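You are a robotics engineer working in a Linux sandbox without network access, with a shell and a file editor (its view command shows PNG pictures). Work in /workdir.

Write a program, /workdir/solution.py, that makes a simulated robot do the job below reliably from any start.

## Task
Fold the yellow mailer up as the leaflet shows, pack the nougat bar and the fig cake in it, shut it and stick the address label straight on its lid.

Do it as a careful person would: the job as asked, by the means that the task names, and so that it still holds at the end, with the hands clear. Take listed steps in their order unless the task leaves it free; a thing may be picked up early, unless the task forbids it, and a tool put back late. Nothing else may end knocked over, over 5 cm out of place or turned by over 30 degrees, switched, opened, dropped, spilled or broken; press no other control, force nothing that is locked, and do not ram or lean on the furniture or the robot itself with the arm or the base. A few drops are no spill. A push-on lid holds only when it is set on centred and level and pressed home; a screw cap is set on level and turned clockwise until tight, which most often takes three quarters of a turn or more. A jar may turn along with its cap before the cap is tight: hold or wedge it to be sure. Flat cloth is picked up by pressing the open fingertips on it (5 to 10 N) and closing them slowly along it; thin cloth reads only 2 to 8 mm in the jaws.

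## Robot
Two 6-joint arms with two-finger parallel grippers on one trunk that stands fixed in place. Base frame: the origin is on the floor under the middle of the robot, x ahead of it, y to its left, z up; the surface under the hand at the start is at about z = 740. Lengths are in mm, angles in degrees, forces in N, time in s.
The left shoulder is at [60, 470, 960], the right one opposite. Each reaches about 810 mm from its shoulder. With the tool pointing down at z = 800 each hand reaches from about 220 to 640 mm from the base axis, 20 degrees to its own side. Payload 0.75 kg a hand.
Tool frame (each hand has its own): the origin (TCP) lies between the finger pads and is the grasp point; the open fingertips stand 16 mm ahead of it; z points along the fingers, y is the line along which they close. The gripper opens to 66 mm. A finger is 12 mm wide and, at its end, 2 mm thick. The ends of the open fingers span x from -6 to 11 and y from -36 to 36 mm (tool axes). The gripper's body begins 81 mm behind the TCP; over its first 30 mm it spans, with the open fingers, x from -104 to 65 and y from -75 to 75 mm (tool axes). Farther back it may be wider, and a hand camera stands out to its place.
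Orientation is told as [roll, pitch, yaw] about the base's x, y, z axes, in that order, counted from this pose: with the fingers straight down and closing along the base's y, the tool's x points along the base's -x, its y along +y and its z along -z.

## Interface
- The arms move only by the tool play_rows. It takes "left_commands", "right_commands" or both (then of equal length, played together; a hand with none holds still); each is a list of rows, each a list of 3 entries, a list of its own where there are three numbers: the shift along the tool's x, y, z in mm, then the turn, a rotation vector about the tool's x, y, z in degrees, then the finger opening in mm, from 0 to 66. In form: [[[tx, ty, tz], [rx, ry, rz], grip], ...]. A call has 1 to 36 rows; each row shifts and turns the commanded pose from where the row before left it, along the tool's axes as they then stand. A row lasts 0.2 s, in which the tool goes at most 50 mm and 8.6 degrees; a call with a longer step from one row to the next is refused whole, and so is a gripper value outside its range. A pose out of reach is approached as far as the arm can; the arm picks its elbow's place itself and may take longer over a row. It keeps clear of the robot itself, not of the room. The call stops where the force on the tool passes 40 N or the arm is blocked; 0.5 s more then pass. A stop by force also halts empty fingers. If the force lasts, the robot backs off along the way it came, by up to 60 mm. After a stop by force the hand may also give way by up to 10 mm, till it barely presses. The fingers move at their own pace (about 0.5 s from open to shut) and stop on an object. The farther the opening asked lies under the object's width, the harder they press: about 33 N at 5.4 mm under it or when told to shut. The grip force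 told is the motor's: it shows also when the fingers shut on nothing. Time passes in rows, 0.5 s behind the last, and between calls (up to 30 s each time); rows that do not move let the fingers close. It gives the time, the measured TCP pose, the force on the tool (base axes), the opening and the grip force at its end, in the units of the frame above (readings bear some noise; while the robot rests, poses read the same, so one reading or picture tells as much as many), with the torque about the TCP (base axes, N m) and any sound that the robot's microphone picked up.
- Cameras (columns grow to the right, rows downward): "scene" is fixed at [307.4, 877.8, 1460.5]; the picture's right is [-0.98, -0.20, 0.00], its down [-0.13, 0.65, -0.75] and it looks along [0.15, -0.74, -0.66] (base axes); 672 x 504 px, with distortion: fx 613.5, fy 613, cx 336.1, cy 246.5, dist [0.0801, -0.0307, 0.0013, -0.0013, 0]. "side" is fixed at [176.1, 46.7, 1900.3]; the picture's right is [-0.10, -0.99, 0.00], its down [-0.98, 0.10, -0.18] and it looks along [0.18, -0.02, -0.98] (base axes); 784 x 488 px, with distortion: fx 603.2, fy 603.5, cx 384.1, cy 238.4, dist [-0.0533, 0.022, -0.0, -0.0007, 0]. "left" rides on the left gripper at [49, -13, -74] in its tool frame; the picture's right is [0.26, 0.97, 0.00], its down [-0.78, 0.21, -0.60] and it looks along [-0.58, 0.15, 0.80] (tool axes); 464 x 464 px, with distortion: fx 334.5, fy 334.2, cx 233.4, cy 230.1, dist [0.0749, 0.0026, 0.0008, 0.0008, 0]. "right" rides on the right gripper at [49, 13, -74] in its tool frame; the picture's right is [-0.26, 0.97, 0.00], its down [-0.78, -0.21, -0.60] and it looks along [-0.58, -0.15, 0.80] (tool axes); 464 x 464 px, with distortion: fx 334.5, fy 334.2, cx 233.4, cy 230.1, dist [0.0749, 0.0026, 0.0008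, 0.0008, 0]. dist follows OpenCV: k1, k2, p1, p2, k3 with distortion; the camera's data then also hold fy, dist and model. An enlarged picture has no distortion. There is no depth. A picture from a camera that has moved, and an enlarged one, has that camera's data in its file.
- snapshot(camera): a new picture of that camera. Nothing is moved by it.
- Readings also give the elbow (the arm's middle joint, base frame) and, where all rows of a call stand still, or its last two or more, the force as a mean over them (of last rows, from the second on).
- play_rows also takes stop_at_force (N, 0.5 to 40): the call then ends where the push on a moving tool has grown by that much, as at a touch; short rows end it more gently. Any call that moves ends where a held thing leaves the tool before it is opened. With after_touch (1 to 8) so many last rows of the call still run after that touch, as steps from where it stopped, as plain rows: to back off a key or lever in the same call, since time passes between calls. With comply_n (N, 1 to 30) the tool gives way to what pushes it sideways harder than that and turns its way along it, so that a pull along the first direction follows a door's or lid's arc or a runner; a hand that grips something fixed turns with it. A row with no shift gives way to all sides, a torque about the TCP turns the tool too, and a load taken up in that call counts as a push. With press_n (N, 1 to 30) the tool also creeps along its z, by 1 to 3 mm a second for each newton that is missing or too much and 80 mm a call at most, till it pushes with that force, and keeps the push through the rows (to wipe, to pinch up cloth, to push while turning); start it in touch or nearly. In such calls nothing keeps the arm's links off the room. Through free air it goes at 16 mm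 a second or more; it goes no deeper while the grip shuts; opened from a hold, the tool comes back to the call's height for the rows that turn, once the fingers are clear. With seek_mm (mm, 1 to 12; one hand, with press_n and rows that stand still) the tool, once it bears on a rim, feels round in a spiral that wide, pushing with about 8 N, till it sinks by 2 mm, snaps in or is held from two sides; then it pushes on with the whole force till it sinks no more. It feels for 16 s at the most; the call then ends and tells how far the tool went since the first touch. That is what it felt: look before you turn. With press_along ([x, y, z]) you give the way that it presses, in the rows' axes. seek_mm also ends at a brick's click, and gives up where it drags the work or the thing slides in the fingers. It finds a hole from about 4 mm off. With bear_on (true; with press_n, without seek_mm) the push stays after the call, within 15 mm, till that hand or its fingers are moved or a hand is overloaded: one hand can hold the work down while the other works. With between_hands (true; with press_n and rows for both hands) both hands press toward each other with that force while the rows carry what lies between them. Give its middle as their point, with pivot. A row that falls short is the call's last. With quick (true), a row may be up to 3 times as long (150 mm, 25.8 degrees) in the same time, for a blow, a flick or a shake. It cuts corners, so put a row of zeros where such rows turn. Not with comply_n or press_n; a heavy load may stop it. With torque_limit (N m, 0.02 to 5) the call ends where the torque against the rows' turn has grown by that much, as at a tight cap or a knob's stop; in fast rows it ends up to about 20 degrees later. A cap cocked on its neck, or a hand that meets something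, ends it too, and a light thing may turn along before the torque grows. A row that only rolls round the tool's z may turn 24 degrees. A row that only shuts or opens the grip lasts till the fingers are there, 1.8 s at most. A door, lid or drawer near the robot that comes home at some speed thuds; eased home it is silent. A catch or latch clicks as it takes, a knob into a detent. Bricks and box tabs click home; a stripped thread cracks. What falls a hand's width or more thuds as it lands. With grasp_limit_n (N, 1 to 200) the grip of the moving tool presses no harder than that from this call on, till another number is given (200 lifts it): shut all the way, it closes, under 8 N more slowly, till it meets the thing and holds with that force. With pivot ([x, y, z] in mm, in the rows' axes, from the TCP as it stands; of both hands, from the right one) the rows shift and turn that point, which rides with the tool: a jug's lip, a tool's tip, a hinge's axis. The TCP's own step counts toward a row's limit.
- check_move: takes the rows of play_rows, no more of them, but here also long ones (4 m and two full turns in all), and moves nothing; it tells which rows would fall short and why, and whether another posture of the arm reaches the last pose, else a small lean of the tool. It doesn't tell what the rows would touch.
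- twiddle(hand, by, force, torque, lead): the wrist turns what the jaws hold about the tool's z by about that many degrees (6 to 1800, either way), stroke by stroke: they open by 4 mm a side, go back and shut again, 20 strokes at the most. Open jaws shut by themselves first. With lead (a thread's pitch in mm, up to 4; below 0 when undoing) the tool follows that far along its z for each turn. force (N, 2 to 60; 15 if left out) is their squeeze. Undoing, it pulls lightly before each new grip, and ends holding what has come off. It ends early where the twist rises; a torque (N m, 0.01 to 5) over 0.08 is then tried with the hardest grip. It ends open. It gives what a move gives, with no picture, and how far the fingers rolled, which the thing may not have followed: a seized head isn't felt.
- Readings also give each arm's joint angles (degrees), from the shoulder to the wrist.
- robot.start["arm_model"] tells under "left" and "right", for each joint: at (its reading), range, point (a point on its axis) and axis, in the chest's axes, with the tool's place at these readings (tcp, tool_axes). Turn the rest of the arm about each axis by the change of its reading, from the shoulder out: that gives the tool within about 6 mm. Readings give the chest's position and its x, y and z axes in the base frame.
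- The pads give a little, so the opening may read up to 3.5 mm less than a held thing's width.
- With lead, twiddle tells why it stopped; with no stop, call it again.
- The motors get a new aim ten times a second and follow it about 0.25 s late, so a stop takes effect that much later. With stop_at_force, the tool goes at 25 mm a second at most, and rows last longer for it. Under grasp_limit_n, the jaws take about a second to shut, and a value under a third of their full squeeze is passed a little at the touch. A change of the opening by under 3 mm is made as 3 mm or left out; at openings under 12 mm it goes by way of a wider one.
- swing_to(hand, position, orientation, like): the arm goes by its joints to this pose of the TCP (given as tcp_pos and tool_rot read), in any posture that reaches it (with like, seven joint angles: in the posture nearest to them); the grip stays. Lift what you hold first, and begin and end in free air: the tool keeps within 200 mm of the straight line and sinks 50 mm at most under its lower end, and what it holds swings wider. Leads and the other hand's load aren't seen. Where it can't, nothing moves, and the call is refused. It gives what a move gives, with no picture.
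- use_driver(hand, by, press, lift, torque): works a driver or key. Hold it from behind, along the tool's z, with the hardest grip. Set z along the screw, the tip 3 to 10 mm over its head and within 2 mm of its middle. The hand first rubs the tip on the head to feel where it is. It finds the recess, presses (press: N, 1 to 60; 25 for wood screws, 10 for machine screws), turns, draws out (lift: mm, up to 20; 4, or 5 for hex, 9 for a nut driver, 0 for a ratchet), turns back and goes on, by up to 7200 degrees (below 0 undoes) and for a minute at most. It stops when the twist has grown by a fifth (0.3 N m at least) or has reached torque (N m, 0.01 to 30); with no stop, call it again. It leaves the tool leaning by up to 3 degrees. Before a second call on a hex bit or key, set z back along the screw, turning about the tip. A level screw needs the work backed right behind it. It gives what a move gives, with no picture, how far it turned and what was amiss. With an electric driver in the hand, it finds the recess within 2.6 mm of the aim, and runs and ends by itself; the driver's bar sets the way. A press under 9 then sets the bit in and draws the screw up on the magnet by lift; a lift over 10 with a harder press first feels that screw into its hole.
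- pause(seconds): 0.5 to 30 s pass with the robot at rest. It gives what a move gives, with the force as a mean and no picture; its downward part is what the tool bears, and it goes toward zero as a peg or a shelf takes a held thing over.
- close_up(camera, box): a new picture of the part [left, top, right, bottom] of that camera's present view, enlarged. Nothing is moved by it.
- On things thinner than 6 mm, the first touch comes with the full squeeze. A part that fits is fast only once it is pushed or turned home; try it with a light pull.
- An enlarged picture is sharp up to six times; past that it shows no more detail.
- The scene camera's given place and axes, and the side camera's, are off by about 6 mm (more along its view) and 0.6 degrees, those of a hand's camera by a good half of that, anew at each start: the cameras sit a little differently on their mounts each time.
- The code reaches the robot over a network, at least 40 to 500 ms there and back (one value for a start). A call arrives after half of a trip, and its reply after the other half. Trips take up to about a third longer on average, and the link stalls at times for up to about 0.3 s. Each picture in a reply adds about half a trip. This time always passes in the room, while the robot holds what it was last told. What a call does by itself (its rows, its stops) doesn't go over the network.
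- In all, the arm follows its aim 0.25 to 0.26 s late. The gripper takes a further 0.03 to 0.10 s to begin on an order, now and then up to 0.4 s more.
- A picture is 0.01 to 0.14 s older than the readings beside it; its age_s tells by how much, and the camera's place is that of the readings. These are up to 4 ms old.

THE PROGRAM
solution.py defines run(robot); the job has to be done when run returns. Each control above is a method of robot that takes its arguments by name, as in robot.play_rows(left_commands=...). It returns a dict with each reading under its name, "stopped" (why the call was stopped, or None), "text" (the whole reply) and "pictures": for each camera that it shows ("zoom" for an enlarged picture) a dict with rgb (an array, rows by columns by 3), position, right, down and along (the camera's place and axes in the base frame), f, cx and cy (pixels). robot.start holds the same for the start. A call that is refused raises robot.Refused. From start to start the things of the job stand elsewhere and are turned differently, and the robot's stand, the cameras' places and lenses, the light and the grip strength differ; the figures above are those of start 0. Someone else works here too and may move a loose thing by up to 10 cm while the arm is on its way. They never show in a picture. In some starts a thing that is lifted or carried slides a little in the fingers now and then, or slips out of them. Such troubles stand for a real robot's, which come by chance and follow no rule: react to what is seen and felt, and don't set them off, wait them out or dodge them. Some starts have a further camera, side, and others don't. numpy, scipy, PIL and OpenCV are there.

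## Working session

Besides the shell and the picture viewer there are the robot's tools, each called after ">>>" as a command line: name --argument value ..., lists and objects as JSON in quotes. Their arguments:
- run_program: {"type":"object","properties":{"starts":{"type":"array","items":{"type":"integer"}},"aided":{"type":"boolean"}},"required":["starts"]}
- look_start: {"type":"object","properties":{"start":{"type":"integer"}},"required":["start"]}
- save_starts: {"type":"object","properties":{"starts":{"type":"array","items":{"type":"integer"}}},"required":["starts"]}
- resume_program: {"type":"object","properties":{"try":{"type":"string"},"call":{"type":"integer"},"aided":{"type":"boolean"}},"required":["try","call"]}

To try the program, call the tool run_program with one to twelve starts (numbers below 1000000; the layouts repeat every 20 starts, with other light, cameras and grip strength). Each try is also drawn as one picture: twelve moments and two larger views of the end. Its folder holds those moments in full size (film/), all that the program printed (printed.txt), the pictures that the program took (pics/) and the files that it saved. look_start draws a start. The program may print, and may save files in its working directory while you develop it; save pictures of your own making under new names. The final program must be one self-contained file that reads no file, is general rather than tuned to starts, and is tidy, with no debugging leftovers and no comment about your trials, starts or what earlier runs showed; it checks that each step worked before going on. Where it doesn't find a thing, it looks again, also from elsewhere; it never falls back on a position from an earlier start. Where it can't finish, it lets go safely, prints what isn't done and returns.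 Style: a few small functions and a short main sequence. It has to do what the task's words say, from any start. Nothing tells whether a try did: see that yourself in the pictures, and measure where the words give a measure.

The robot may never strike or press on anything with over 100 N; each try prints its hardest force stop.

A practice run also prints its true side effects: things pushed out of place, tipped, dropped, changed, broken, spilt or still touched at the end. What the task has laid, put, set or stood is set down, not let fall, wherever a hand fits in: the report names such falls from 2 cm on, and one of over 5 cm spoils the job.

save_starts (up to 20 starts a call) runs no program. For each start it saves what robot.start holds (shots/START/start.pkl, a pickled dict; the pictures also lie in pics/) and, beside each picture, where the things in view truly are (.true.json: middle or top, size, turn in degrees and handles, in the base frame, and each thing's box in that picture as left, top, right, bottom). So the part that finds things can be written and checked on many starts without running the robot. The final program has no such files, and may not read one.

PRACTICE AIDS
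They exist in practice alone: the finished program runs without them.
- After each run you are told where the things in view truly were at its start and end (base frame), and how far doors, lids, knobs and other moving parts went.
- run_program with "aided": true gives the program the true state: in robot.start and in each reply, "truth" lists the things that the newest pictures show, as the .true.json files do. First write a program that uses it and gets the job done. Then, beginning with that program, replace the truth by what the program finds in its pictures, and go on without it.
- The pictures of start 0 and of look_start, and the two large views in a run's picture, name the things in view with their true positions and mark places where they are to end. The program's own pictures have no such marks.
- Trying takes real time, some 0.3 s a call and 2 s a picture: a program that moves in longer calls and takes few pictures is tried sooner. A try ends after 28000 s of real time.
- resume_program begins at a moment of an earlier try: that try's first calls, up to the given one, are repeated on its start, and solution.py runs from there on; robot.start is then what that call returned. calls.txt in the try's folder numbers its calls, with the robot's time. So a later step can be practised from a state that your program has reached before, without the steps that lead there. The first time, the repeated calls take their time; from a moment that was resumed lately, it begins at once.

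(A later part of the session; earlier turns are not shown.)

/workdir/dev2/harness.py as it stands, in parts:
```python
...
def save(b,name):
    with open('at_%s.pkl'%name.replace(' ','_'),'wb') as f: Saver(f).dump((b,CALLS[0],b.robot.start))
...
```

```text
truly, parts that move: yellow mailer right outer wall turns from 90 (shut) to 0 (open) degrees: -0 at the start, -0 to 90.4 on the way, 89.5 at the end; yellow mailer right back ear turns from 90 (shut) to 0 (open) degrees: 0 at the start, 0 to 159.6 on the way, 89.5 at the end; yellow mailer right wall top turns from 90 (shut) to 0 (open) degrees: 0 at the start, -0.1 to 99.7 on the way, 92.5 at the end; yellow mailer right inner wall turns from 90 (shut) to 0 (open) degrees: 0 at the start, 0 to 109.5 on the way, 86.8 at the end; yellow mailer back wall turns from 90 (shut) to 0 (open) degrees: -0 at the start, -0 to 105.5 on the way, 91 at the end; yellow mailer right front ear turns from 90 (shut) to 0 (open) degrees: -0 at the start, -7.5 to 159.7 on the way, 89.5 at the end; yellow mailer right lid wing turns from 90 (shut) to 0 (open) degrees: 0 at the start, 0 to 172 on the way, 101 at the end; yellow mailer front wall turns from 90 (shut) to 0 (open) degrees: 0 at the start, 0 to 141.3 on the way, 89.3 at the end
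The mailer is packed, shut and labelled.

start 244: the program ran to its end; ended at 905 s after 575 calls; force stops 0; side effects: none; picture: runs/089_start244/film.png
truly, at the start (base frame, mm): yellow mailer middle [346.0, 89.0, 741.0], turned -155.0 degrees; nougat bar middle [496.0, 336.0, 748.0], turned 102.0 degrees; yellow mailer inside top [348.0, 86.0, 743.0], turned -155.0 degrees; fig cake middle [253.0, 360.0, 749.0], turned -156.0 degrees; address label middle [246.0, -306.0, 816.0], turned -71.0 degrees; yellow mailer right back ear middle [273.0, -41.0, 741.0], turned to 0.0 degrees (shut 90.0, open 0.0); yellow mailer right lid wing middle [323.0, -117.0, 741.0], turned to 0.0 degrees (shut 90.0, open 0.0); yellow mailer right outer wall middle [230.0, 35.0, 741.0], turned to -0.0 degrees (shut 90.0, open 0.0); yellow mailer right wall top middle [200.0, 21.0, 741.0], turned to 0.0 degrees (shut 90.0, open 0.0); yellow mailer back wall middle [384.0, 9.0, 741.0], turned to -0.0 degrees (shut 90.0, open 0.0); yellow mailer right inner wall middle [171.0, 7.0, 741.0], turned to 0.0 degrees (shut 90.0, open 0.0); yellow mailer lid middle [421.0, -70.0, 741.0], turned to -0.0 degrees (shut 90.0, open 0.0); yellow mailer right front ear middle [199.0, 117.0, 741.0], turned to -0.0 degrees (shut 90.0, open 0.0); yellow mailer tuck flap middle [456.0, -145.0, 741.0], turned to -0.0 degrees (shut 90.0, open 0.0); yellow mailer front wall middle [308.0, 169.0, 741.0], turned to 0.0 degrees (shut 90.0, open 0.0); label feeder middle [301.0, -287.0, 777.0], turned -71.0 degrees
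truly, at the end (base frame, mm): yellow mailer middle [404.0, 89.0, 741.0], turned -93.0 degrees; nougat bar middle [380.0, 92.0, 751.0], turned -93.0 degrees; yellow mailer inside top [408.0, 89.0, 743.0], turned -93.0 degrees; fig cake middle [432.0, 88.0, 752.0], turned -92.0 degrees; address label middle [403.0, 86.0, 800.0], turned -93.0 degrees; yellow mailer left wall top middle [408.0, 184.0, 800.0], turned to 92.9 degrees (shut 90.0, open 0.0); yellow mailer left outer wall middle [408.0, 188.0, 771.0], turned to 89.5 degrees (shut 90.0, open 0.0); yellow mailer left back ear middle [441.0, 183.0, 769.0], turned to 89.5 degrees (shut 90.0, open 0.0); yellow mailer left lid wing middle [408.0, 176.0, 776.0], turned to 90.0 degrees (shut 90.0, open 0.0); label feeder middle [295.0, -287.0, 777.0], turned -67.0 degrees; yellow mailer left inner wall middle [408.0, 181.0, 771.0], turned to 86.4 degrees (shut 90.0, open 0.0); yellow mailer left front ear middle [375.0, 186.0, 770.0], turned to 89.5 degrees (shut 90.0, open 0.0); yellow mailer lid middle [404.0, 89.0, 798.0], turned to 91.5 degrees (shut 90.0, open 0.0); leaflet middle [725.0, 311.0, 873.0], turned -90.0 degrees; yellow mailer back wall middle [462.0, 86.0, 771.0], turned to 90.8 degrees (shut 90.0, open 0.0); yellow mailer tuck flap middle [347.0, 92.0, 770.0], turned to 88.0 degrees (shut 90.0, open 0.0)
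truly, parts that move: yellow mailer right back ear turns from 90 (shut) to 0 (open) degrees: 0 at the start, 0 to 157.2 on the way, 89.5 at the end; yellow mailer right lid wing turns from 90 (shut) to 0 (open) degrees: 0 at the start, -1.3 to 172 on the way, 91.8 at the end; yellow mailer right outer wall turns from 90 (shut) to 0 (open) degrees: -0 at the start, -0 to 90.4 on the way, 89.5 at the end; yellow mailer right wall top turns from 90 (shut) to 0 (open) degrees: 0 at the start, 0 to 98.5 on the way, 93 at the end; yellow mailer back wall turns from 90 (shut) to 0 (open) degrees: -0 at the start, -0 to 106.2 on the way, 90.8 at the end; yellow mailer right inner wall turns from 90 (shut) to 0 (open) degrees: 0 at the start, 0 to 112.6 on the way, 86.3 at the end; yellow mailer lid turns from 90 (shut) to 0 (open) degrees: -0 at the start, -3.7 to 91.5 on the way, 91.5 at the end; yellow mailer right front ear turns from 90 (shut) to 0 (open) degrees: -0 at the start, -7.1 to 160.3 on the way, 89.5 at the end
The mailer is packed, shut and labelled.

start 247: the program ran to its end; ended at 900 s after 552 calls; force stops 0; side effects: none; picture: runs/089_start247/film.png
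truly, at the start (base frame, mm): yellow mailer middle [295.0, 36.0, 741.0], turned -105.0 degrees; nougat bar middle [451.0, 324.0, 748.0], turned 111.0 degrees; yellow mailer inside top [299.0, 35.0, 743.0], turned -105.0 degrees; fig cake middle [308.0, 386.0, 749.0], turned -15.0 degrees; address label middle [396.0, -347.0, 816.0], turned -78.0 degrees; yellow mailer right back ear middle [347.0, -104.0, 741.0], turned to 0.0 degrees (shut 90.0, open 0.0); yellow mailer back wall middle [381.0, 12.0, 741.0], turned to -0.0 degrees (shut 90.0, open 0.0); yellow mailer right outer wall middle [261.0, -88.0, 741.0], turned to -0.0 degrees (shut 90.0, open 0.0); yellow mailer right lid wing middle [436.0, -116.0, 741.0], turned to 0.0 degrees (shut 90.0, open 0.0); yellow mailer lid middle [464.0, -11.0, 741.0], turned to -0.0 degrees (shut 90.0, open 0.0); yellow mailer right wall top middle [252.0, -119.0, 741.0], turned to 0.0 degrees (shut 90.0, open 0.0); yellow mailer left inner wall middle [346.0, 222.0, 741.0], turned to 0.0 degrees (shut 90.0, open 0.0); yellow mailer left wall top middle [338.0, 191.0, 741.0], turned to 0.0 degrees (shut 90.0, open 0.0); yellow mailer left outer wall middle [329.0, 159.0, 741.0], turned to -0.0 degrees (shut 90.0, open 0.0); yellow mailer right inner wall middle [244.0, -150.0, 741.0], turned to 0.0 degrees (shut 90.0, open 0.0); yellow mailer left back ear middle [411.0, 129.0, 741.0], turned to 0.0 degrees (shut 90.0, open 0.0)
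truly, at the end (base frame, mm): yellow mailer middle [396.0, 94.0, 741.0], turned -90.0 degrees; nougat bar middle [373.0, 96.0, 751.0], turned -90.0 degrees; yellow mailer inside top [400.0, 94.0, 743.0], turned -90.0 degrees; fig cake middle [425.0, 97.0, 752.0], turned 91.0 degrees; address label middle [396.0, 93.0, 800.0], turned -89.0 degrees; yellow mailer left wall top middle [395.0, 189.0, 800.0], turned to 93.1 degrees (shut 90.0, open 0.0); yellow mailer left front ear middle [362.0, 189.0, 770.0], turned to 89.5 degrees (shut 90.0, open 0.0); yellow mailer left outer wall middle [395.0, 193.0, 771.0], turned to 89.5 degrees (shut 90.0, open 0.0); yellow mailer left lid wing middle [396.0, 180.0, 776.0], turned to 92.5 degrees (shut 90.0, open 0.0); yellow mailer left inner wall middle [395.0, 186.0, 771.0], turned to 86.2 degrees (shut 90.0, open 0.0); label feeder middle [452.0, -336.0, 777.0], turned -78.0 degrees; yellow mailer left back ear middle [428.0, 189.0, 769.0], turned to 89.5 degrees (shut 90.0, open 0.0); yellow mailer front wall middle [336.0, 94.0, 771.0], turned to 89.3 degrees (shut 90.0, open 0.0); yellow mailer tuck flap middle [339.0, 94.0, 770.0], turned to 88.3 degrees (shut 90.0, open 0.0); yellow mailer lid middle [396.0, 94.0, 798.0], turned to 91.2 degrees (shut 90.0, open 0.0); yellow mailer back wall middle [454.0, 94.0, 771.0], turned to 91.1 degrees (shut 90.0, open 0.0)
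truly, parts that move: yellow mailer right back ear turns from 90 (shut) to 0 (open) degrees: 0 at the start, 0 to 159.2 on the way, 89.5 at the end; yellow mailer back wall turns from 90 (shut) to 0 (open) degrees: -0 at the start, -0 to 105.5 on the way, 91.1 at the end; yellow mailer right outer wall turns from 90 (shut) to 0 (open) degrees: -0 at the start, -0 to 90.5 on the way, 89.5 at the end; yellow mailer right lid wing turns from 90 (shut) to 0 (open) degrees: 0 at the start, -2.9 to 172 on the way, 93.4 at the end; yellow mailer lid turns from 90 (shut) to 0 (open) degrees: -0 at the start, -3.6 to 91.5 on the way, 91.2 at the end; yellow mailer right wall top turns from 90 (shut) to 0 (open) degrees: 0 at the start, 0 to 99.6 on the way, 92.9 at the end; yellow mailer left inner wall turns from 90 (shut) to 0 (open) degrees: 0 at the start, 0 to 108.2 on the way, 86.2 at the end; yellow mailer left wall top turns from 90 (shut) to 0 (open) degrees: 0 at the start, -0.1 to 98.4 on the way, 93.1 at the end
The mailer is packed, shut and labelled.

start 249: the program ran to its end; ended at 1160 s after 603 calls; force stops 1, the hardest at 45 N; side effects: none; picture: runs/089_start249/film.png
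truly, at the start (base frame, mm): yellow mailer middle [331.0, -2.0, 741.0], turned 172.0 degrees; nougat bar middle [267.0, 380.0, 748.0], turned -151.0 degrees; yellow mailer inside top [331.0, -6.0, 743.0], turned 172.0 degrees; fig cake middle [432.0, 287.0, 749.0], turned 11.0 degrees; address label middle [391.0, -366.0, 816.0], turned -63.0 degrees; yellow mailer back wall middle [319.0, -90.0, 741.0], turned to -0.0 degrees (shut 90.0, open 0.0); yellow mailer lid middle [307.0, -176.0, 741.0], turned to -0.0 degrees (shut 90.0, open 0.0); yellow mailer left back ear middle [439.0, -105.0, 741.0], turned to 0.0 degrees (shut 90.0, open 0.0); yellow mailer left lid wing middle [414.0, -192.0, 741.0], turned to 0.0 degrees (shut 90.0, open 0.0); yellow mailer left outer wall middle [458.0, -20.0, 741.0], turned to -0.0 degrees (shut 90.0, open 0.0); yellow mailer right back ear middle [199.0, -71.0, 741.0], turned to 0.0 degrees (shut 90.0, open 0.0); yellow mailer right lid wing middle [199.0, -162.0, 741.0], turned to 0.0 degrees (shut 90.0, open 0.0); yellow mailer front wall middle [344.0, 85.0, 741.0], turned to 0.0 degrees (shut 90.0, open 0.0); yellow mailer tuck flap middle [295.0, -258.0, 741.0], turned to -0.0 degrees (shut 90.0, open 0.0); yellow mailer left wall top middle [491.0, -25.0, 741.0], turned to 0.0 degrees (shut 90.0, open 0.0); yellow mailer right outer wall middle [205.0, 16.0, 741.0], turned to -0.0 degrees (shut 90.0, open 0.0)
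truly, at the end (base frame, mm): yellow mailer middle [409.0, 93.0, 741.0], turned -96.0 degrees; nougat bar middle [380.0, 95.0, 751.0], turned -97.0 degrees; yellow mailer inside top [413.0, 92.0, 743.0], turned -96.0 degrees; fig cake middle [433.0, 91.0, 752.0], turned 82.0 degrees; address label middle [406.0, 92.0, 800.0], turned -94.0 degrees; label feeder middle [443.0, -340.0, 777.0], turned -63.0 degrees; yellow mailer left wall top middle [419.0, 187.0, 800.0], turned to 92.6 degrees (shut 90.0, open 0.0); yellow mailer left front ear middle [386.0, 191.0, 770.0], turned to 89.5 degrees (shut 90.0, open 0.0); yellow mailer left outer wall middle [419.0, 191.0, 771.0], turned to 89.5 degrees (shut 90.0, open 0.0); yellow mailer left inner wall middle [418.0, 183.0, 771.0], turned to 86.7 degrees (shut 90.0, open 0.0); yellow mailer left lid wing middle [418.0, 178.0, 776.0], turned to 91.9 degrees (shut 90.0, open 0.0); yellow mailer left back ear middle [451.0, 184.0, 769.0], turned to 89.5 degrees (shut 90.0, open 0.0); yellow mailer front wall middle [350.0, 99.0, 771.0], turned to 89.4 degrees (shut 90.0, open 0.0); yellow mailer tuck flap middle [353.0, 98.0, 770.0], turned to 88.0 degrees (shut 90.0, open 0.0); yellow mailer lid middle [410.0, 92.0, 798.0], turned to 91.5 degrees (shut 90.0, open 0.0)
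truly, parts that move: yellow mailer back wall turns from 90 (shut) to 0 (open) degrees: -0 at the start, -0 to 106.7 on the way, 90.8 at the end; yellow mailer lid turns from 90 (shut) to 0 (open) degrees: -0 at the start, -5.6 to 91.5 on the way, 91.5 at the end; yellow mailer left back ear turns from 90 (shut) to 0 (open) degrees: 0 at the start, 0 to 137.9 on the way, 89.5 at the end; yellow mailer left lid wing turns from 90 (shut) to 0 (open) degrees: 0 at the start, 0 to 172 on the way, 91.9 at the end; yellow mailer left outer wall turns from 90 (shut) to 0 (open) degrees: -0 at the start, -0.3 to 90.5 on the way, 89.5 at the end; yellow mailer right back ear turns from 90 (shut) to 0 (open) degrees: 0 at the start, 0 to 158.1 on the way, 89.5 at the end; yellow mailer right lid wing turns from 90 (shut) to 0 (open) degrees: 0 at the start, 0 to 172 on the way, 95.3 at the end; yellow mailer front wall turns from 90 (shut) to 0 (open) degrees: 0 at the start, 0 to 141.5 on the way, 89.4 at the end
pack the nougat bar: stopped in row 3 (left hand): the force on the tool passed its limit at 45 N (the readings are from after the stop); the commanded pose is now the measured one
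The mailer is packed, shut and labelled.

start 252: the program ran to its end; ended at 1013 s after 601 calls; force stops 0; side effects: none; picture: runs/089_start252/film.png
truly, at the start (base frame, mm): yellow mailer middle [400.0, 37.0, 741.0], turned 61.0 degrees; nougat bar middle [433.0, 518.0, 748.0], turned 79.0 degrees; yellow mailer inside top [397.0, 39.0, 743.0], turned 61.0 degrees; fig cake middle [287.0, 420.0, 749.0], turned -59.0 degrees; address label middle [429.0, -290.0, 816.0], turned -79.0 degrees; yellow mailer left outer wall middle [337.0, -75.0, 741.0], turned to -0.0 degrees (shut 90.0, open 0.0); yellow mailer left wall top middle [321.0, -104.0, 741.0], turned to 0.0 degrees (shut 90.0, open 0.0); yellow mailer left back ear middle [265.0, -26.0, 741.0], turned to 0.0 degrees (shut 90.0, open 0.0); yellow mailer left front ear middle [417.0, -112.0, 741.0], turned to -0.0 degrees (shut 90.0, open 0.0); yellow mailer left inner wall middle [306.0, -132.0, 741.0], turned to 0.0 degrees (shut 90.0, open 0.0); yellow mailer right lid wing middle [299.0, 218.0, 741.0], turned to 0.0 degrees (shut 90.0, open 0.0); yellow mailer right back ear middle [383.0, 185.0, 741.0], turned to 0.0 degrees (shut 90.0, open 0.0); yellow mailer back wall middle [323.0, 80.0, 741.0], turned to -0.0 degrees (shut 90.0, open 0.0); yellow mailer front wall middle [477.0, -6.0, 741.0], turned to 0.0 degrees (shut 90.0, open 0.0); yellow mailer right inner wall middle [495.0, 205.0, 741.0], turned to 0.0 degrees (shut 90.0, open 0.0); yellow mailer left lid wing middle [193.0, 28.0, 741.0], turned to 0.0 degrees (shut 90.0, open 0.0)
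truly, at the end (base frame, mm): yellow mailer middle [406.0, 90.0, 741.0], turned -95.0 degrees; nougat bar middle [383.0, 91.0, 751.0], turned 85.0 degrees; yellow mailer inside top [410.0, 90.0, 743.0], turned -95.0 degrees; fig cake middle [432.0, 87.0, 752.0], turned 84.0 degrees; address label middle [405.0, 90.0, 800.0], turned -93.0 degrees; yellow mailer left wall top middle [414.0, 185.0, 800.0], turned to 92.7 degrees (shut 90.0, open 0.0); yellow mailer left front ear middle [381.0, 188.0, 770.0], turned to 89.5 degrees (shut 90.0, open 0.0); yellow mailer left outer wall middle [414.0, 188.0, 771.0], turned to 89.5 degrees (shut 90.0, open 0.0); yellow mailer left lid wing middle [414.0, 175.0, 776.0], turned to 94.6 degrees (shut 90.0, open 0.0); yellow mailer left inner wall middle [414.0, 181.0, 771.0], turned to 86.6 degrees (shut 90.0, open 0.0); yellow mailer front wall middle [347.0, 95.0, 771.0], turned to 89.4 degrees (shut 90.0, open 0.0); yellow mailer left back ear middle [446.0, 182.0, 769.0], turned to 89.5 degrees (shut 90.0, open 0.0); yellow mailer tuck flap middle [350.0, 95.0, 770.0], turned to 88.0 degrees (shut 90.0, open 0.0); yellow mailer lid middle [406.0, 90.0, 798.0], turned to 91.5 degrees (shut 90.0, open 0.0); label feeder middle [486.0, -279.0, 777.0], turned -79.0 degrees; yellow mailer back wall middle [464.0, 85.0, 771.0], turned to 90.8 degrees (shut 90.0, open 0.0)
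truly, parts that move: yellow mailer left outer wall turns from 90 (shut) to 0 (open) degrees: -0 at the start, -0 to 90.5 on the way, 89.5 at the end; yellow mailer left wall top turns from 90 (shut) to 0 (open) degrees: 0 at the start, -0.1 to 98.8 on the way, 92.7 at the end; yellow mailer left back ear turns from 90 (shut) to 0 (open) degrees: 0 at the start, 0 to 148.1 on the way, 89.5 at the end; yellow mailer left front ear turns from 90 (shut) to 0 (open) degrees: -0 at the start, -7.2 to 141.6 on the way, 89.5 at the end; yellow mailer left inner wall turns from 90 (shut) to 0 (open) degrees: 0 at the start, 0 to 111.8 on the way, 86.6 at the end; yellow mailer right lid wing turns from 90 (shut) to 0 (open) degrees: 0 at the start, -0.2 to 172 on the way, 94.8 at the end; yellow mailer right back ear turns from 90 (shut) to 0 (open) degrees: 0 at the start, 0 to 157.7 on the way, 89.5 at the end; yellow mailer back wall turns from 90 (shut) to 0 (open) degrees: -0 at the start, -0 to 106 on the way, 90.8 at the end
The mailer is packed, shut and labelled.

start 253: the program ran to its end; ended at 966 s after 606 calls; force stops 0; side effects: none; picture: runs/089_start253/film.png
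truly, at the start (base frame, mm): yellow mailer middle [352.0, 33.0, 741.0], turned -171.0 degrees; nougat bar middle [372.0, 493.0, 748.0], turned -62.0 degrees; yellow mailer inside top [353.0, 29.0, 743.0], turned -171.0 degrees; fig cake middle [391.0, 321.0, 749.0], turned -119.0 degrees; address label middle [344.0, -318.0, 816.0], turned -85.0 degrees; yellow mailer right outer wall middle [225.0, 14.0, 741.0], turned to -0.0 degrees (shut 90.0, open 0.0); yellow mailer right back ear middle [245.0, -71.0, 741.0], turned to 0.0 degrees (shut 90.0, open 0.0); yellow mailer back wall middle [365.0, -55.0, 741.0], turned to -0.0 degrees (shut 90.0, open 0.0); yellow mailer right wall top middle [193.0, 9.0, 741.0], turned to 0.0 degrees (shut 90.0, open 0.0); yellow mailer right inner wall middle [161.0, 4.0, 741.0], turned to 0.0 degrees (shut 90.0, open 0.0); yellow mailer right front ear middle [219.0, 101.0, 741.0], turned to -0.0 degrees (shut 90.0, open 0.0); yellow mailer front wall middle [339.0, 120.0, 741.0], turned to 0.0 degrees (shut 90.0, open 0.0); yellow mailer right lid wing middle [271.0, -158.0, 741.0], turned to 0.0 degrees (shut 90.0, open 0.0); leaflet middle [707.0, 466.0, 873.0], turned -89.0 degrees; yellow mailer lid middle [378.0, -140.0, 741.0], turned to -0.0 degrees (shut 90.0, open 0.0); yellow mailer left back ear middle [485.0, -35.0, 741.0], turned to 0.0 degrees (shut 90.0, open 0.0)
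truly, at the end (base frame, mm): yellow mailer middle [439.0, 89.0, 741.0], turned -94.0 degrees; nougat bar middle [414.0, 89.0, 751.0], turned 86.0 degrees; yellow mailer inside top [443.0, 88.0, 743.0], turned -94.0 degrees; fig cake middle [468.0, 86.0, 752.0], turned -94.0 degrees; address label middle [438.0, 86.0, 800.0], turned -93.0 degrees; label feeder middle [399.0, -313.0, 777.0], turned -84.0 degrees; leaflet middle [707.0, 466.0, 873.0], turned -89.0 degrees; yellow mailer left wall top middle [446.0, 183.0, 800.0], turned to 93.0 degrees (shut 90.0, open 0.0); yellow mailer left outer wall middle [447.0, 187.0, 771.0], turned to 89.5 degrees (shut 90.0, open 0.0); yellow mailer left front ear middle [413.0, 186.0, 770.0], turned to 89.5 degrees (shut 90.0, open 0.0); yellow mailer left lid wing middle [446.0, 175.0, 776.0], turned to 90.1 degrees (shut 90.0, open 0.0); yellow mailer left inner wall middle [446.0, 180.0, 771.0], turned to 86.3 degrees (shut 90.0, open 0.0); yellow mailer left back ear middle [479.0, 181.0, 769.0], turned to 89.5 degrees (shut 90.0, open 0.0); yellow mailer lid middle [440.0, 88.0, 798.0], turned to 91.5 degrees (shut 90.0, open 0.0); yellow mailer front wall middle [380.0, 93.0, 771.0], turned to 89.3 degrees (shut 90.0, open 0.0); yellow mailer tuck flap middle [383.0, 93.0, 770.0], turned to 88.0 degrees (shut 90.0, open 0.0)
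truly, parts that move: yellow mailer right outer wall turns from 90 (shut) to 0 (open) degrees: -0 at the start, -0 to 90.4 on the way, 89.5 at the end; yellow mailer right back ear turns from 90 (shut) to 0 (open) degrees: 0 at the start, 0 to 154.8 on the way, 89.5 at the end; yellow mailer back wall turns from 90 (shut) to 0 (open) degrees: -0 at the start, -0 to 105.6 on the way, 90.8 at the end; yellow mailer right wall top turns from 90 (shut) to 0 (open) degrees: 0 at the start, 0 to 99.1 on the way, 92.1 at the end; yellow mailer right inner wall turns from 90 (shut) to 0 (open) degrees: 0 at the start, 0 to 109.9 on the way, 87.2 at the end; yellow mailer right front ear turns from 90 (shut) to 0 (open) degrees: -0 at the start, -6.9 to 160.3 on the way, 89.5 at the end; yellow mailer front wall turns from 90 (shut) to 0 (open) degrees: 0 at the start, 0 to 140.9 on the way, 89.3 at the end; yellow mailer right lid wing turns from 90 (shut) to 0 (open) degrees: 0 at the start, -1.4 to 172 on the way, 92.7 at the end
shut the lid: the right hand slipped off the side wall
The mailer is packed, shut and labelled.

start 254: the program ran to its end; ended at 1054 s after 638 calls; force stops 0; side effects: none; picture: runs/089_start254/film.png
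truly, at the start (base frame, mm): yellow mailer middle [311.0, 121.0, 741.0], turned -84.0 degrees; nougat bar middle [556.0, 412.0, 748.0], turned -69.0 degrees; yellow mailer inside top [315.0, 121.0, 743.0], turned -84.0 degrees; fig cake middle [407.0, 398.0, 749.0], turned 109.0 degrees; address label middle [466.0, -327.0, 816.0], turned -55.0 degrees; yellow mailer right outer wall middle [323.0, -6.0, 741.0], turned to -0.0 degrees (shut 90.0, open 0.0); yellow mailer right wall top middle [326.0, -39.0, 741.0], turned to 0.0 degrees (shut 90.0, open 0.0); yellow mailer right inner wall middle [329.0, -71.0, 741.0], turned to 0.0 degrees (shut 90.0, open 0.0); yellow mailer right back ear middle [409.0, 9.0, 741.0], turned to 0.0 degrees (shut 90.0, open 0.0); yellow mailer right front ear middle [236.0, -8.0, 741.0], turned to -0.0 degrees (shut 90.0, open 0.0); yellow mailer back wall middle [399.0, 130.0, 741.0], turned to -0.0 degrees (shut 90.0, open 0.0); yellow mailer right lid wing middle [497.0, 30.0, 741.0], turned to 0.0 degrees (shut 90.0, open 0.0); yellow mailer left inner wall middle [292.0, 313.0, 741.0], turned to 0.0 degrees (shut 90.0, open 0.0); yellow mailer left back ear middle [386.0, 250.0, 741.0], turned to 0.0 degrees (shut 90.0, open 0.0); yellow mailer left wall top middle [295.0, 281.0, 741.0], turned to 0.0 degrees (shut 90.0, open 0.0); yellow mailer front wall middle [223.0, 112.0, 741.0], turned to 0.0 degrees (shut 90.0, open 0.0)
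truly, at the end (base frame, mm): yellow mailer middle [409.0, 74.0, 741.0], turned -97.0 degrees; nougat bar middle [389.0, 79.0, 751.0], turned -98.0 degrees; yellow mailer inside top [413.0, 73.0, 743.0], turned -97.0 degrees; fig cake middle [441.0, 70.0, 752.0], turned -96.0 degrees; address label middle [409.0, 74.0, 800.0], turned -94.0 degrees; yellow mailer left wall top middle [421.0, 168.0, 800.0], turned to 92.8 degrees (shut 90.0, open 0.0); yellow mailer left front ear middle [388.0, 172.0, 770.0], turned to 89.5 degrees (shut 90.0, open 0.0); label feeder middle [513.0, -294.0, 777.0], turned -55.0 degrees; yellow mailer left outer wall middle [421.0, 171.0, 771.0], turned to 89.5 degrees (shut 90.0, open 0.0); yellow mailer left inner wall middle [421.0, 164.0, 771.0], turned to 86.5 degrees (shut 90.0, open 0.0); yellow mailer left lid wing middle [420.0, 159.0, 776.0], turned to 93.0 degrees (shut 90.0, open 0.0); yellow mailer left back ear middle [453.0, 164.0, 769.0], turned to 89.5 degrees (shut 90.0, open 0.0); yellow mailer front wall middle [351.0, 81.0, 771.0], turned to 89.6 degrees (shut 90.0, open 0.0); yellow mailer tuck flap middle [353.0, 81.0, 770.0], turned to 88.0 degrees (shut 90.0, open 0.0); yellow mailer lid middle [410.0, 74.0, 798.0], turned to 91.5 degrees (shut 90.0, open 0.0)
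truly, parts that move: yellow mailer right outer wall turns from 90 (shut) to 0 (open) degrees: -0 at the start, -0 to 90.4 on the way, 89.6 at the end; yellow mailer right wall top turns from 90 (shut) to 0 (open) degrees: 0 at the start, -0.1 to 99.5 on the way, 93.6 at the end; yellow mailer right inner wall turns from 90 (shut) to 0 (open) degrees: 0 at the start, 0 to 109.6 on the way, 85.7 at the end; yellow mailer right back ear turns from 90 (shut) to 0 (open) degrees: 0 at the start, 0 to 160 on the way, 89.5 at the end; yellow mailer right front ear turns from 90 (shut) to 0 (open) degrees: -0 at the start, -7 to 158.5 on the way, 89.5 at the end; yellow mailer back wall turns from 90 (shut) to 0 (open) degrees: -0 at the start, -0 to 105.1 on the way, 90.8 at the end; yellow mailer right lid wing turns from 90 (shut) to 0 (open) degrees: 0 at the start, -4.2 to 172 on the way, 92.3 at the end; yellow mailer left inner wall turns from 90 (shut) to 0 (open) degrees: 0 at the start, 0 to 109.8 on the way, 86.5 at the end
shut the lid: the lid does not stay shut
The mailer is packed, shut and labelled.

start 255: the program ran to its end; ended at 849 s after 572 calls; force stops 0; side effects: none; picture: runs/089_start255/film.png
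truly, at the start (base frame, mm): yellow mailer middle [328.0, 93.0, 741.0], turned -89.0 degrees; nougat bar middle [535.0, 417.0, 748.0], turned -134.0 degrees; yellow mailer inside top [332.0, 93.0, 743.0], turned -89.0 degrees; fig cake middle [511.0, 614.0, 749.0], turned 117.0 degrees; address label middle [383.0, -261.0, 816.0], turned -93.0 degrees; yellow mailer right outer wall middle [331.0, -35.0, 741.0], turned to -0.0 degrees (shut 90.0, open 0.0); yellow mailer right back ear middle [418.0, -26.0, 741.0], turned to 0.0 degrees (shut 90.0, open 0.0); yellow mailer right wall top middle [332.0, -68.0, 741.0], turned to 0.0 degrees (shut 90.0, open 0.0); yellow mailer right inner wall middle [332.0, -100.0, 741.0], turned to 0.0 degrees (shut 90.0, open 0.0); yellow mailer back wall middle [417.0, 95.0, 741.0], turned to -0.0 degrees (shut 90.0, open 0.0); yellow mailer right front ear middle [244.0, -30.0, 741.0], turned to -0.0 degrees (shut 90.0, open 0.0); yellow mailer front wall middle [240.0, 91.0, 741.0], turned to -0.0 degrees (shut 90.0, open 0.0); yellow mailer right lid wing middle [507.0, -12.0, 741.0], turned to 0.0 degrees (shut 90.0, open 0.0); yellow mailer lid middle [504.0, 97.0, 741.0], turned to -0.0 degrees (shut 90.0, open 0.0); yellow mailer left outer wall middle [326.0, 221.0, 741.0], turned to -0.0 degrees (shut 90.0, open 0.0); yellow mailer left back ear middle [413.0, 216.0, 741.0], turned to 0.0 degrees (shut 90.0, open 0.0)
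truly, at the end (base frame, mm): yellow mailer middle [415.0, 97.0, 741.0], turned -95.0 degrees; nougat bar middle [392.0, 101.0, 751.0], turned -96.0 degrees; yellow mailer inside top [419.0, 97.0, 743.0], turned -95.0 degrees; fig cake middle [445.0, 95.0, 752.0], turned -96.0 degrees; address label middle [415.0, 95.0, 800.0], turned -92.0 degrees; label feeder middle [439.0, -264.0, 777.0], turned -92.0 degrees; yellow mailer left wall top middle [424.0, 192.0, 800.0], turned to 93.0 degrees (shut 90.0, open 0.0); yellow mailer left front ear middle [391.0, 195.0, 770.0], turned to 89.5 degrees (shut 90.0, open 0.0); yellow mailer left outer wall middle [424.0, 195.0, 771.0], turned to 89.5 degrees (shut 90.0, open 0.0); yellow mailer left lid wing middle [424.0, 184.0, 776.0], turned to 89.1 degrees (shut 90.0, open 0.0); yellow mailer left inner wall middle [423.0, 188.0, 771.0], turned to 86.3 degrees (shut 90.0, open 0.0); yellow mailer left back ear middle [456.0, 189.0, 769.0], turned to 89.5 degrees (shut 90.0, open 0.0); yellow mailer front wall middle [356.0, 103.0, 771.0], turned to 89.3 degrees (shut 90.0, open 0.0); yellow mailer tuck flap middle [359.0, 103.0, 770.0], turned to 88.0 degrees (shut 90.0, open 0.0); yellow mailer lid middle [416.0, 97.0, 798.0], turned to 91.5 degrees (shut 90.0, open 0.0)
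truly, parts that move: yellow mailer right outer wall turns from 90 (shut) to 0 (open) degrees: -0 at the start, -0 to 90.4 on the way, 89.5 at the end; yellow mailer right back ear turns from 90 (shut) to 0 (open) degrees: 0 at the start, 0 to 159.4 on the way, 89.5 at the end; yellow mailer right wall top turns from 90 (shut) to 0 (open) degrees: 0 at the start, 0 to 99.1 on the way, 92.7 at the end; yellow mailer right inner wall turns from 90 (shut) to 0 (open) degrees: 0 at the start, 0 to 108.5 on the way, 86.6 at the end; yellow mailer back wall turns from 90 (shut) to 0 (open) degrees: -0 at the start, -0 to 106.4 on the way, 90.8 at the end; yellow mailer right front ear turns from 90 (shut) to 0 (open) degrees: -0 at the start, -6.2 to 160.4 on the way, 89.5 at the end; yellow mailer front wall turns from 90 (shut) to 0 (open) degrees: -0 at the start, -0 to 140.5 on the way, 89.3 at the end; yellow mailer right lid wing turns from 90 (shut) to 0 (open) degrees: 0 at the start, -0.5 to 172 on the way, 92.3 at the end
The mailer is packed, shut and labelled.

start 256: the program ran to its end; ended at 932 s after 562 calls; force stops 0; side effects: none; picture: runs/089_start256/film.png
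truly, at the start (base frame, mm): yellow mailer middle [345.0, 136.0, 741.0], turned -122.0 degrees; nougat bar middle [528.0, 378.0, 748.0], turned 163.0 degrees; yellow mailer inside top [348.0, 134.0, 743.0], turned -122.0 degrees; fig cake middle [306.0, 571.0, 749.0], turned 108.0 degrees; address label middle [304.0, -289.0, 816.0], turned -100.0 degrees; yellow mailer right outer wall middle [277.0, 28.0, 741.0], turned to -0.0 degrees (shut 90.0, open 0.0); yellow mailer right wall top middle [259.0, 0.0, 741.0], turned to 0.0 degrees (shut 90.0, open 0.0); yellow mailer right inner wall middle [242.0, -27.0, 741.0], turned to 0.0 degrees (shut 90.0, open 0.0); yellow mailer right back ear middle [354.0, -12.0, 741.0], turned to 0.0 degrees (shut 90.0, open 0.0); yellow mailer right front ear middle [207.0, 80.0, 741.0], turned to -0.0 degrees (shut 90.0, open 0.0); yellow mailer back wall middle [420.0, 89.0, 741.0], turned to -0.0 degrees (shut 90.0, open 0.0); yellow mailer front wall middle [270.0, 183.0, 741.0], turned to 0.0 degrees (shut 90.0, open 0.0); yellow mailer right lid wing middle [437.0, -49.0, 741.0], turned to 0.0 degrees (shut 90.0, open 0.0); yellow mailer left inner wall middle [447.0, 300.0, 741.0], turned to 0.0 degrees (shut 90.0, open 0.0); yellow mailer lid middle [494.0, 43.0, 741.0], turned to -0.0 degrees (shut 90.0, open 0.0); yellow mailer left front ear middle [335.0, 285.0, 741.0], turned to -0.0 degrees (shut 90.0, open 0.0)
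truly, at the end (base frame, mm): yellow mailer middle [402.0, 91.0, 741.0], turned -92.0 degrees; nougat bar middle [380.0, 88.0, 751.0], turned -90.0 degrees; yellow mailer inside top [406.0, 91.0, 743.0], turned -92.0 degrees; fig cake middle [429.0, 91.0, 752.0], turned -91.0 degrees; address label middle [402.0, 88.0, 800.0], turned -90.0 degrees; label feeder middle [361.0, -299.0, 777.0], turned -101.0 degrees; yellow mailer left wall top middle [405.0, 186.0, 800.0], turned to 92.7 degrees (shut 90.0, open 0.0); yellow mailer left front ear middle [372.0, 187.0, 770.0], turned to 89.5 degrees (shut 90.0, open 0.0); yellow mailer left outer wall middle [405.0, 189.0, 771.0], turned to 89.5 degrees (shut 90.0, open 0.0); yellow mailer left lid wing middle [405.0, 176.0, 776.0], turned to 94.2 degrees (shut 90.0, open 0.0); yellow mailer left inner wall middle [405.0, 182.0, 771.0], turned to 86.6 degrees (shut 90.0, open 0.0); yellow mailer left back ear middle [437.0, 185.0, 769.0], turned to 89.5 degrees (shut 90.0, open 0.0); yellow mailer front wall middle [343.0, 92.0, 771.0], turned to 89.4 degrees (shut 90.0, open 0.0); yellow mailer tuck flap middle [346.0, 92.0, 770.0], turned to 88.0 degrees (shut 90.0, open 0.0); yellow mailer lid middle [403.0, 91.0, 798.0], turned to 91.5 degrees (shut 90.0, open 0.0); yellow mailer back wall middle [461.0, 89.0, 771.0], turned to 90.8 degrees (shut 90.0, open 0.0)
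truly, parts that move: yellow mailer right outer wall turns from 90 (shut) to 0 (open) degrees: -0 at the start, -0 to 90.4 on the way, 89.5 at the end; yellow mailer right wall top turns from 90 (shut) to 0 (open) degrees: 0 at the start, 0 to 99.1 on the way, 93.7 at the end; yellow mailer right inner wall turns from 90 (shut) to 0 (open) degrees: 0 at the start, 0 to 111.4 on the way, 85.6 at the end; yellow mailer right back ear turns from 90 (shut) to 0 (open) degrees: 0 at the start, 0 to 157.7 on the way, 89.5 at the end; yellow mailer right front ear turns from 90 (shut) to 0 (open) degrees: -0 at the start, -7.4 to 160.3 on the way, 89.5 at the end; yellow mailer back wall turns from 90 (shut) to 0 (open) degrees: -0 at the start, -0 to 106.9 on the way, 90.8 at the end; yellow mailer front wall turns from 90 (shut) to 0 (open) degrees: 0 at the start, 0 to 141.3 on the way, 89.4 at the end; yellow mailer right lid wing turns from 90 (shut) to 0 (open) degrees: 0 at the start, 0 to 172 on the way, 95.4 at the end
The mailer is packed, shut and labelled.

start 258: the program ran to its end; ended at 949 s after 562 calls; force stops 0; side effects: none; picture: runs/089_start258/film.png
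truly, at the start (base frame, mm): yellow mailer middle [332.0, 57.0, 741.0], turned -64.0 degrees; nougat bar middle [465.0, 350.0, 748.0], turned 77.0 degrees; yellow mailer inside top [335.0, 59.0, 743.0], turned -64.0 degrees; fig cake middle [233.0, 334.0, 749.0], turned 106.0 degrees; address label middle [331.0, -349.0, 816.0], turned -76.0 degrees; yellow mailer right outer wall middle [388.0, -58.0, 741.0], turned to -0.0 degrees (shut 90.0, open 0.0); yellow mailer right front ear middle [306.0, -90.0, 741.0], turned to -0.0 degrees (shut 90.0, open 0.0); yellow mailer right wall top middle [402.0, -87.0, 741.0], turned to 0.0 degrees (shut 90.0, open 0.0); yellow mailer left lid wing middle [442.0, 233.0, 741.0], turned to 0.0 degrees (shut 90.0, open 0.0); yellow mailer right inner wall middle [416.0, -116.0, 741.0], turned to 0.0 degrees (shut 90.0, open 0.0); yellow mailer left back ear middle [357.0, 204.0, 741.0], turned to 0.0 degrees (shut 90.0, open 0.0); yellow mailer right back ear middle [463.0, -13.0, 741.0], turned to 0.0 degrees (shut 90.0, open 0.0); yellow mailer front wall middle [252.0, 19.0, 741.0], turned to 0.0 degrees (shut 90.0, open 0.0); yellow mailer back wall middle [411.0, 96.0, 741.0], turned to -0.0 degrees (shut 90.0, open 0.0); yellow mailer left inner wall middle [247.0, 231.0, 741.0], turned to 0.0 degrees (shut 90.0, open 0.0); yellow mailer left wall top middle [261.0, 202.0, 741.0], turned to 0.0 degrees (shut 90.0, open 0.0)
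truly, at the end (base frame, mm): yellow mailer middle [405.0, 90.0, 741.0], turned -94.0 degrees; nougat bar middle [383.0, 92.0, 751.0], turned -94.0 degrees; yellow mailer inside top [409.0, 89.0, 743.0], turned -94.0 degrees; fig cake middle [438.0, 90.0, 752.0], turned -94.0 degrees; address label middle [404.0, 89.0, 800.0], turned -93.0 degrees; label feeder middle [387.0, -336.0, 777.0], turned -76.0 degrees; yellow mailer left wall top middle [413.0, 185.0, 800.0], turned to 92.8 degrees (shut 90.0, open 0.0); yellow mailer left front ear middle [379.0, 187.0, 770.0], turned to 89.5 degrees (shut 90.0, open 0.0); yellow mailer left outer wall middle [413.0, 188.0, 771.0], turned to 89.5 degrees (shut 90.0, open 0.0); yellow mailer left inner wall middle [412.0, 181.0, 771.0], turned to 86.5 degrees (shut 90.0, open 0.0); yellow mailer left lid wing middle [412.0, 175.0, 776.0], turned to 94.1 degrees (shut 90.0, open 0.0); yellow mailer left back ear middle [445.0, 182.0, 769.0], turned to 89.5 degrees (shut 90.0, open 0.0); yellow mailer front wall middle [346.0, 94.0, 771.0], turned to 89.3 degrees (shut 90.0, open 0.0); yellow mailer tuck flap middle [349.0, 94.0, 770.0], turned to 88.0 degrees (shut 90.0, open 0.0); yellow mailer lid middle [406.0, 90.0, 798.0], turned to 91.5 degrees (shut 90.0, open 0.0)
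truly, parts that move: yellow mailer right outer wall turns from 90 (shut) to 0 (open) degrees: -0 at the start, -0 to 90.4 on the way, 89.5 at the end; yellow mailer right front ear turns from 90 (shut) to 0 (open) degrees: -0 at the start, -7.3 to 158.2 on the way, 89.5 at the end; yellow mailer right wall top turns from 90 (shut) to 0 (open) degrees: 0 at the start, 0 to 99.7 on the way, 92.8 at the end; yellow mailer left lid wing turns from 90 (shut) to 0 (open) degrees: 0 at the start, 0 to 172 on the way, 94.1 at the end; yellow mailer right inner wall turns from 90 (shut) to 0 (open) degrees: 0 at the start, 0 to 112.4 on the way, 86.5 at the end; yellow mailer left back ear turns from 90 (shut) to 0 (open) degrees: 0 at the start, 0 to 145.2 on the way, 89.5 at the end; yellow mailer right back ear turns from 90 (shut) to 0 (open) degrees: 0 at the start, 0 to 159.2 on the way, 89.7 at the end; yellow mailer front wall turns from 90 (shut) to 0 (open) degrees: 0 at the start, 0 to 141.3 on the way, 89.3 at the end
The mailer is packed, shut and labelled.
```

```bash
cd /workdir && md5sum solution.py && ls runs/089_start249 && ls runs/089_start249/film | head -20 && grep -n -i "stop" runs/089_start249/calls.txt | cut -c1-250 | head; tail -3 runs/089_start249/calls.txt | cut -c1-250; ls runs/089_start249/pics | wc -l; python3 - <<'E'
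from PIL import Image,ImageDraw
import glob
fs=sorted(glob.glob('/workdir/runs/089_start*/film.png')); W=Image.new('RGB',(4*400,3*300))
for i,f in enumerate(fs):
    im=Image.open(f).convert('RGB').crop((53,600,587,1000)).resize((400,300)); ImageDraw.Draw(im).text((4,4),f.split('/')[-2],fill='white'); W.paste(im,(i%4*400,i//4*300))
W.save('/workdir/tmp/ends_089.png')
E
```

```text
c54d41a41d46fe8a0b827a2b421a1926  solution.py
calls.txt
film
film.png
pics
printed.txt
solution.py
00_0s.png
01_40s.png
02_75s.png
03_133s.png
04_205s.png
05_287s.png
06_359s.png
07_507s.png
08_707s.png
09_920s.png
10_1028s.png
11_1160s.png
601 1158.4 s close_up
602 1159.2 s snapshot
603 1159.9 s snapshot
418
```

View /workdir/tmp/ends_089.png

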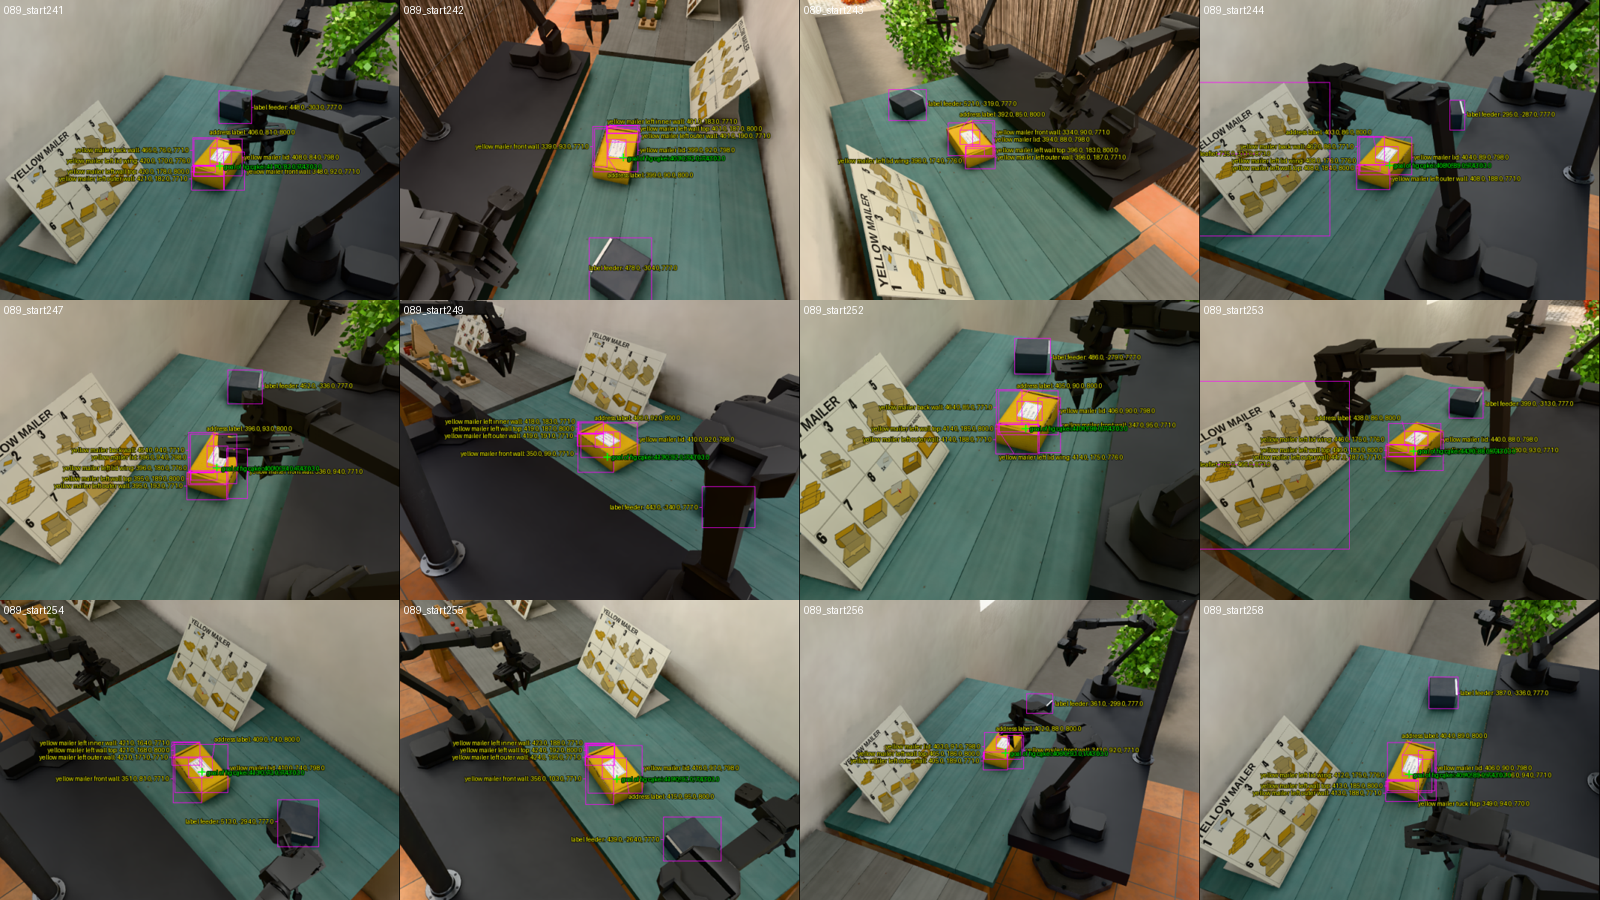

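```bash
cd /workdir && d=runs/089_start249; grep -n swing_to $d/calls.txt; n=$(grep swing_to $d/calls.txt | tail -1 | cut -d' ' -f1); awk -v n=$n '$1>n-32 && $1<n+22' $d/calls.txt | tr '\n' ';' | cut -c1-1800; echo; ls $d/pics | sed -n '1,6p'; ls $d/pics | grep png | awk -F_ -v n=$n '$1+0>n-40 && $1+0<n+30' | tr '\n' ' '; sed -n 62,99p src/l_goods.py
```

```text
1:1 2.5 s swing_to
2:2 5.4 s swing_to
467:467 914.4 s swing_to
468:468 915.6 s swing_to
437 868.5 s play_rows;438 868.9 s snapshot;439 871.9 s play_rows;440 873.1 s play_rows;441 874.3 s play_rows;442 874.7 s snapshot;443 876.5 s play_rows;444 877.6 s play_rows;445 878.8 s play_rows;446 880.1 s play_rows;447 881.6 s play_rows;448 882.8 s play_rows;449 884.0 s play_rows;450 885.2 s play_rows;451 886.4 s play_rows;452 890.8 s play_rows;453 892.9 s play_rows;454 896.8 s play_rows;455 898.0 s play_rows;456 899.2 s play_rows;457 899.7 s close_up;458 900.4 s close_up;459 901.0 s snapshot;460 905.0 s play_rows;461 906.2 s play_rows;462 907.5 s play_rows;463 909.4 s play_rows;464 910.6 s play_rows;465 911.7 s play_rows;466 913.2 s play_rows;467 914.4 s swing_to;468 915.6 s swing_to;469 916.7 s play_rows;470 918.0 s play_rows;471 919.9 s play_rows;472 921.3 s play_rows;473 922.6 s play_rows;474 930.3 s play_rows;475 932.3 s play_rows;476 932.8 s close_up;477 933.5 s close_up;478 934.1 s snapshot;479 934.9 s snapshot;480 940.3 s close_up;481 940.9 s close_up;482 941.6 s snapshot;483 942.2 s snapshot;484 948.2 s play_rows;485 948.7 s close_up;486 949.5 s close_up;487 950.2 s snapshot;488 950.9 s snapshot;489 954.2 s play_rows;

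000_left.json
000_left.png
000_right.json
000_right.png
000_scene.json
000_scene.png
436_zoom.png 437_zoom.png 438_left.png 445_zoom.png 446_zoom.png 448_left.png 452_left.png 465_zoom.png 466_zoom.png 467_left.png 468_right.png 478_zoom.png 479_zoom.png 480_left.png 481_right.png 482_zoom.png 483_zoom.png 485_left.png 490_left.png     def grasps(pitch,skew): return [where@tip([0,0,-depth],Rz(skew+turn)@Ry(pitch)@axes(-EZ,y=EY)) for turn in (0,180)]
    grasp=roomiest(arm,[grasps(0,0),grasps(0,7),grasps(0,-7),grasps(22,0)+grasps(-22,0)])
    if grasp is None: return rake(arm,thing,where)
    arm.travel(Aim(grasp@shift(0,0,-50),66)); arm.settle(2); rating,seen=spot(thing,[bench.picture(arm.hand)],where,16,10)
    if rating<.5 or apart(seen,where)[0]>12: return None
    grasp=seen@inv(where)@grasp; arm.go(Aim(grasp@shift(0,0,-depth-10)),step=12); arm.settle(); arm.go(Aim(grasp),step=6); arm.settle(4); tr(bench,'around')
    arm.picked_at=grasp; arm.set_grip(0,rows=9,grasp_limit_n=4); tr(bench,'gripped'); check_grip(arm,thing); return grasp
def pick_up(bench,thing,depth):
    """Lifts a food. One that can only be taken aslant is first set down farther from the robot."""
    arm=bench.arms[thing.hand]
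    for _ in range(4):
        grasp=grip_food(bench,thing,depth)
        if grasp is None: continue
        if grasp[2,2]<-.99: arm.go(Aim(shift(0,0,85)@grasp),step=15); check_grip(arm,thing); return
        arm.go(*[Aim(shift(x,0,z)@grasp) for x,z in ((0,10),(65,10),(65,1))],step=8); arm.settle()
        arm.set_grip(66,grasp_limit_n=200); arm.picked_at=None; arm.back_off(60)
    raise Trouble(f'the {thing.name} does not stay where it is')
def is_packed(bench,thing,y):
    """Whether the cameras show a wrapper at a food's place in the mailer."""
    cameras=bench.look('packed'); found=seen=0
    points=apply(bench.mailer.pose,corners(np.arange(-45,46,5),y+np.arange(-15,16,5),[CARD+thing.size[2]]))
    for camera in cameras:
        colour,shown=camera.sample(points); shown&=card_ahead(bench.mailer.frames(),camera.pose[:3,3],points)>1
        found+=(np.maximum(like_purple(colour),like_cream(colour))*shown).sum(); seen+=shown.sum()
    note('wrapper',round(found),seen,TRUTH.get(thing.name,{}).get('centre')); return found>seen/2
def pack(bench,thing,depth,y,height,tilt):
    """Lays a food in the mailer. The hand leans as far as it needs to pass between the front wall and the lid."""
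    if bench.tries and is_packed(bench,thing,y): return
    arm=bench.arms[thing.hand]; pick_up(bench,thing,depth)
    def place(side,offset=(0,0,0),lean_by=tilt):
        return bench.mailer.pose@shift(*offset)@pose([0,y,height],Rx(lean_by))@tip([0,0,thing.size[2]/2-depth],axes(-EZ,x=side*EX))
    side=1 if arm.reaches(place(1)) and arm.reaches(place(1,(0,-60,75))) else -1
    arm.travel(Aim(place(side,(0,-70,80)))); arm.settle(2); check_grip(arm,thing); bench.look('packing')
    arm.go(Aim(place(side,(0,-20,62),max(tilt,0))),Aim(place(side,(0,min(-tilt/4,-2),25),max(tilt,0))),step=12); arm.settle(2); tr(bench,'above')
    arm.go(Aim(place(side)),step=6); arm.settle(2); tr(bench,'low'); check_grip(arm,thing)
    arm.set_grip(thing.size[1]+5+max(tilt,0)/3,grasp_limit_n=200); arm.picked_at=None; tr(bench,'let go')
    arm.go(Aim(place(side,(0,-max(tilt,0)/3,20),max(tilt,0))),Aim(place(side,(0,-50,95),max(tilt,0))),step=12); arm.park()
    if not is_packed(bench,thing,y): raise Trouble(f'the {thing.name} is not in the mailer')
```

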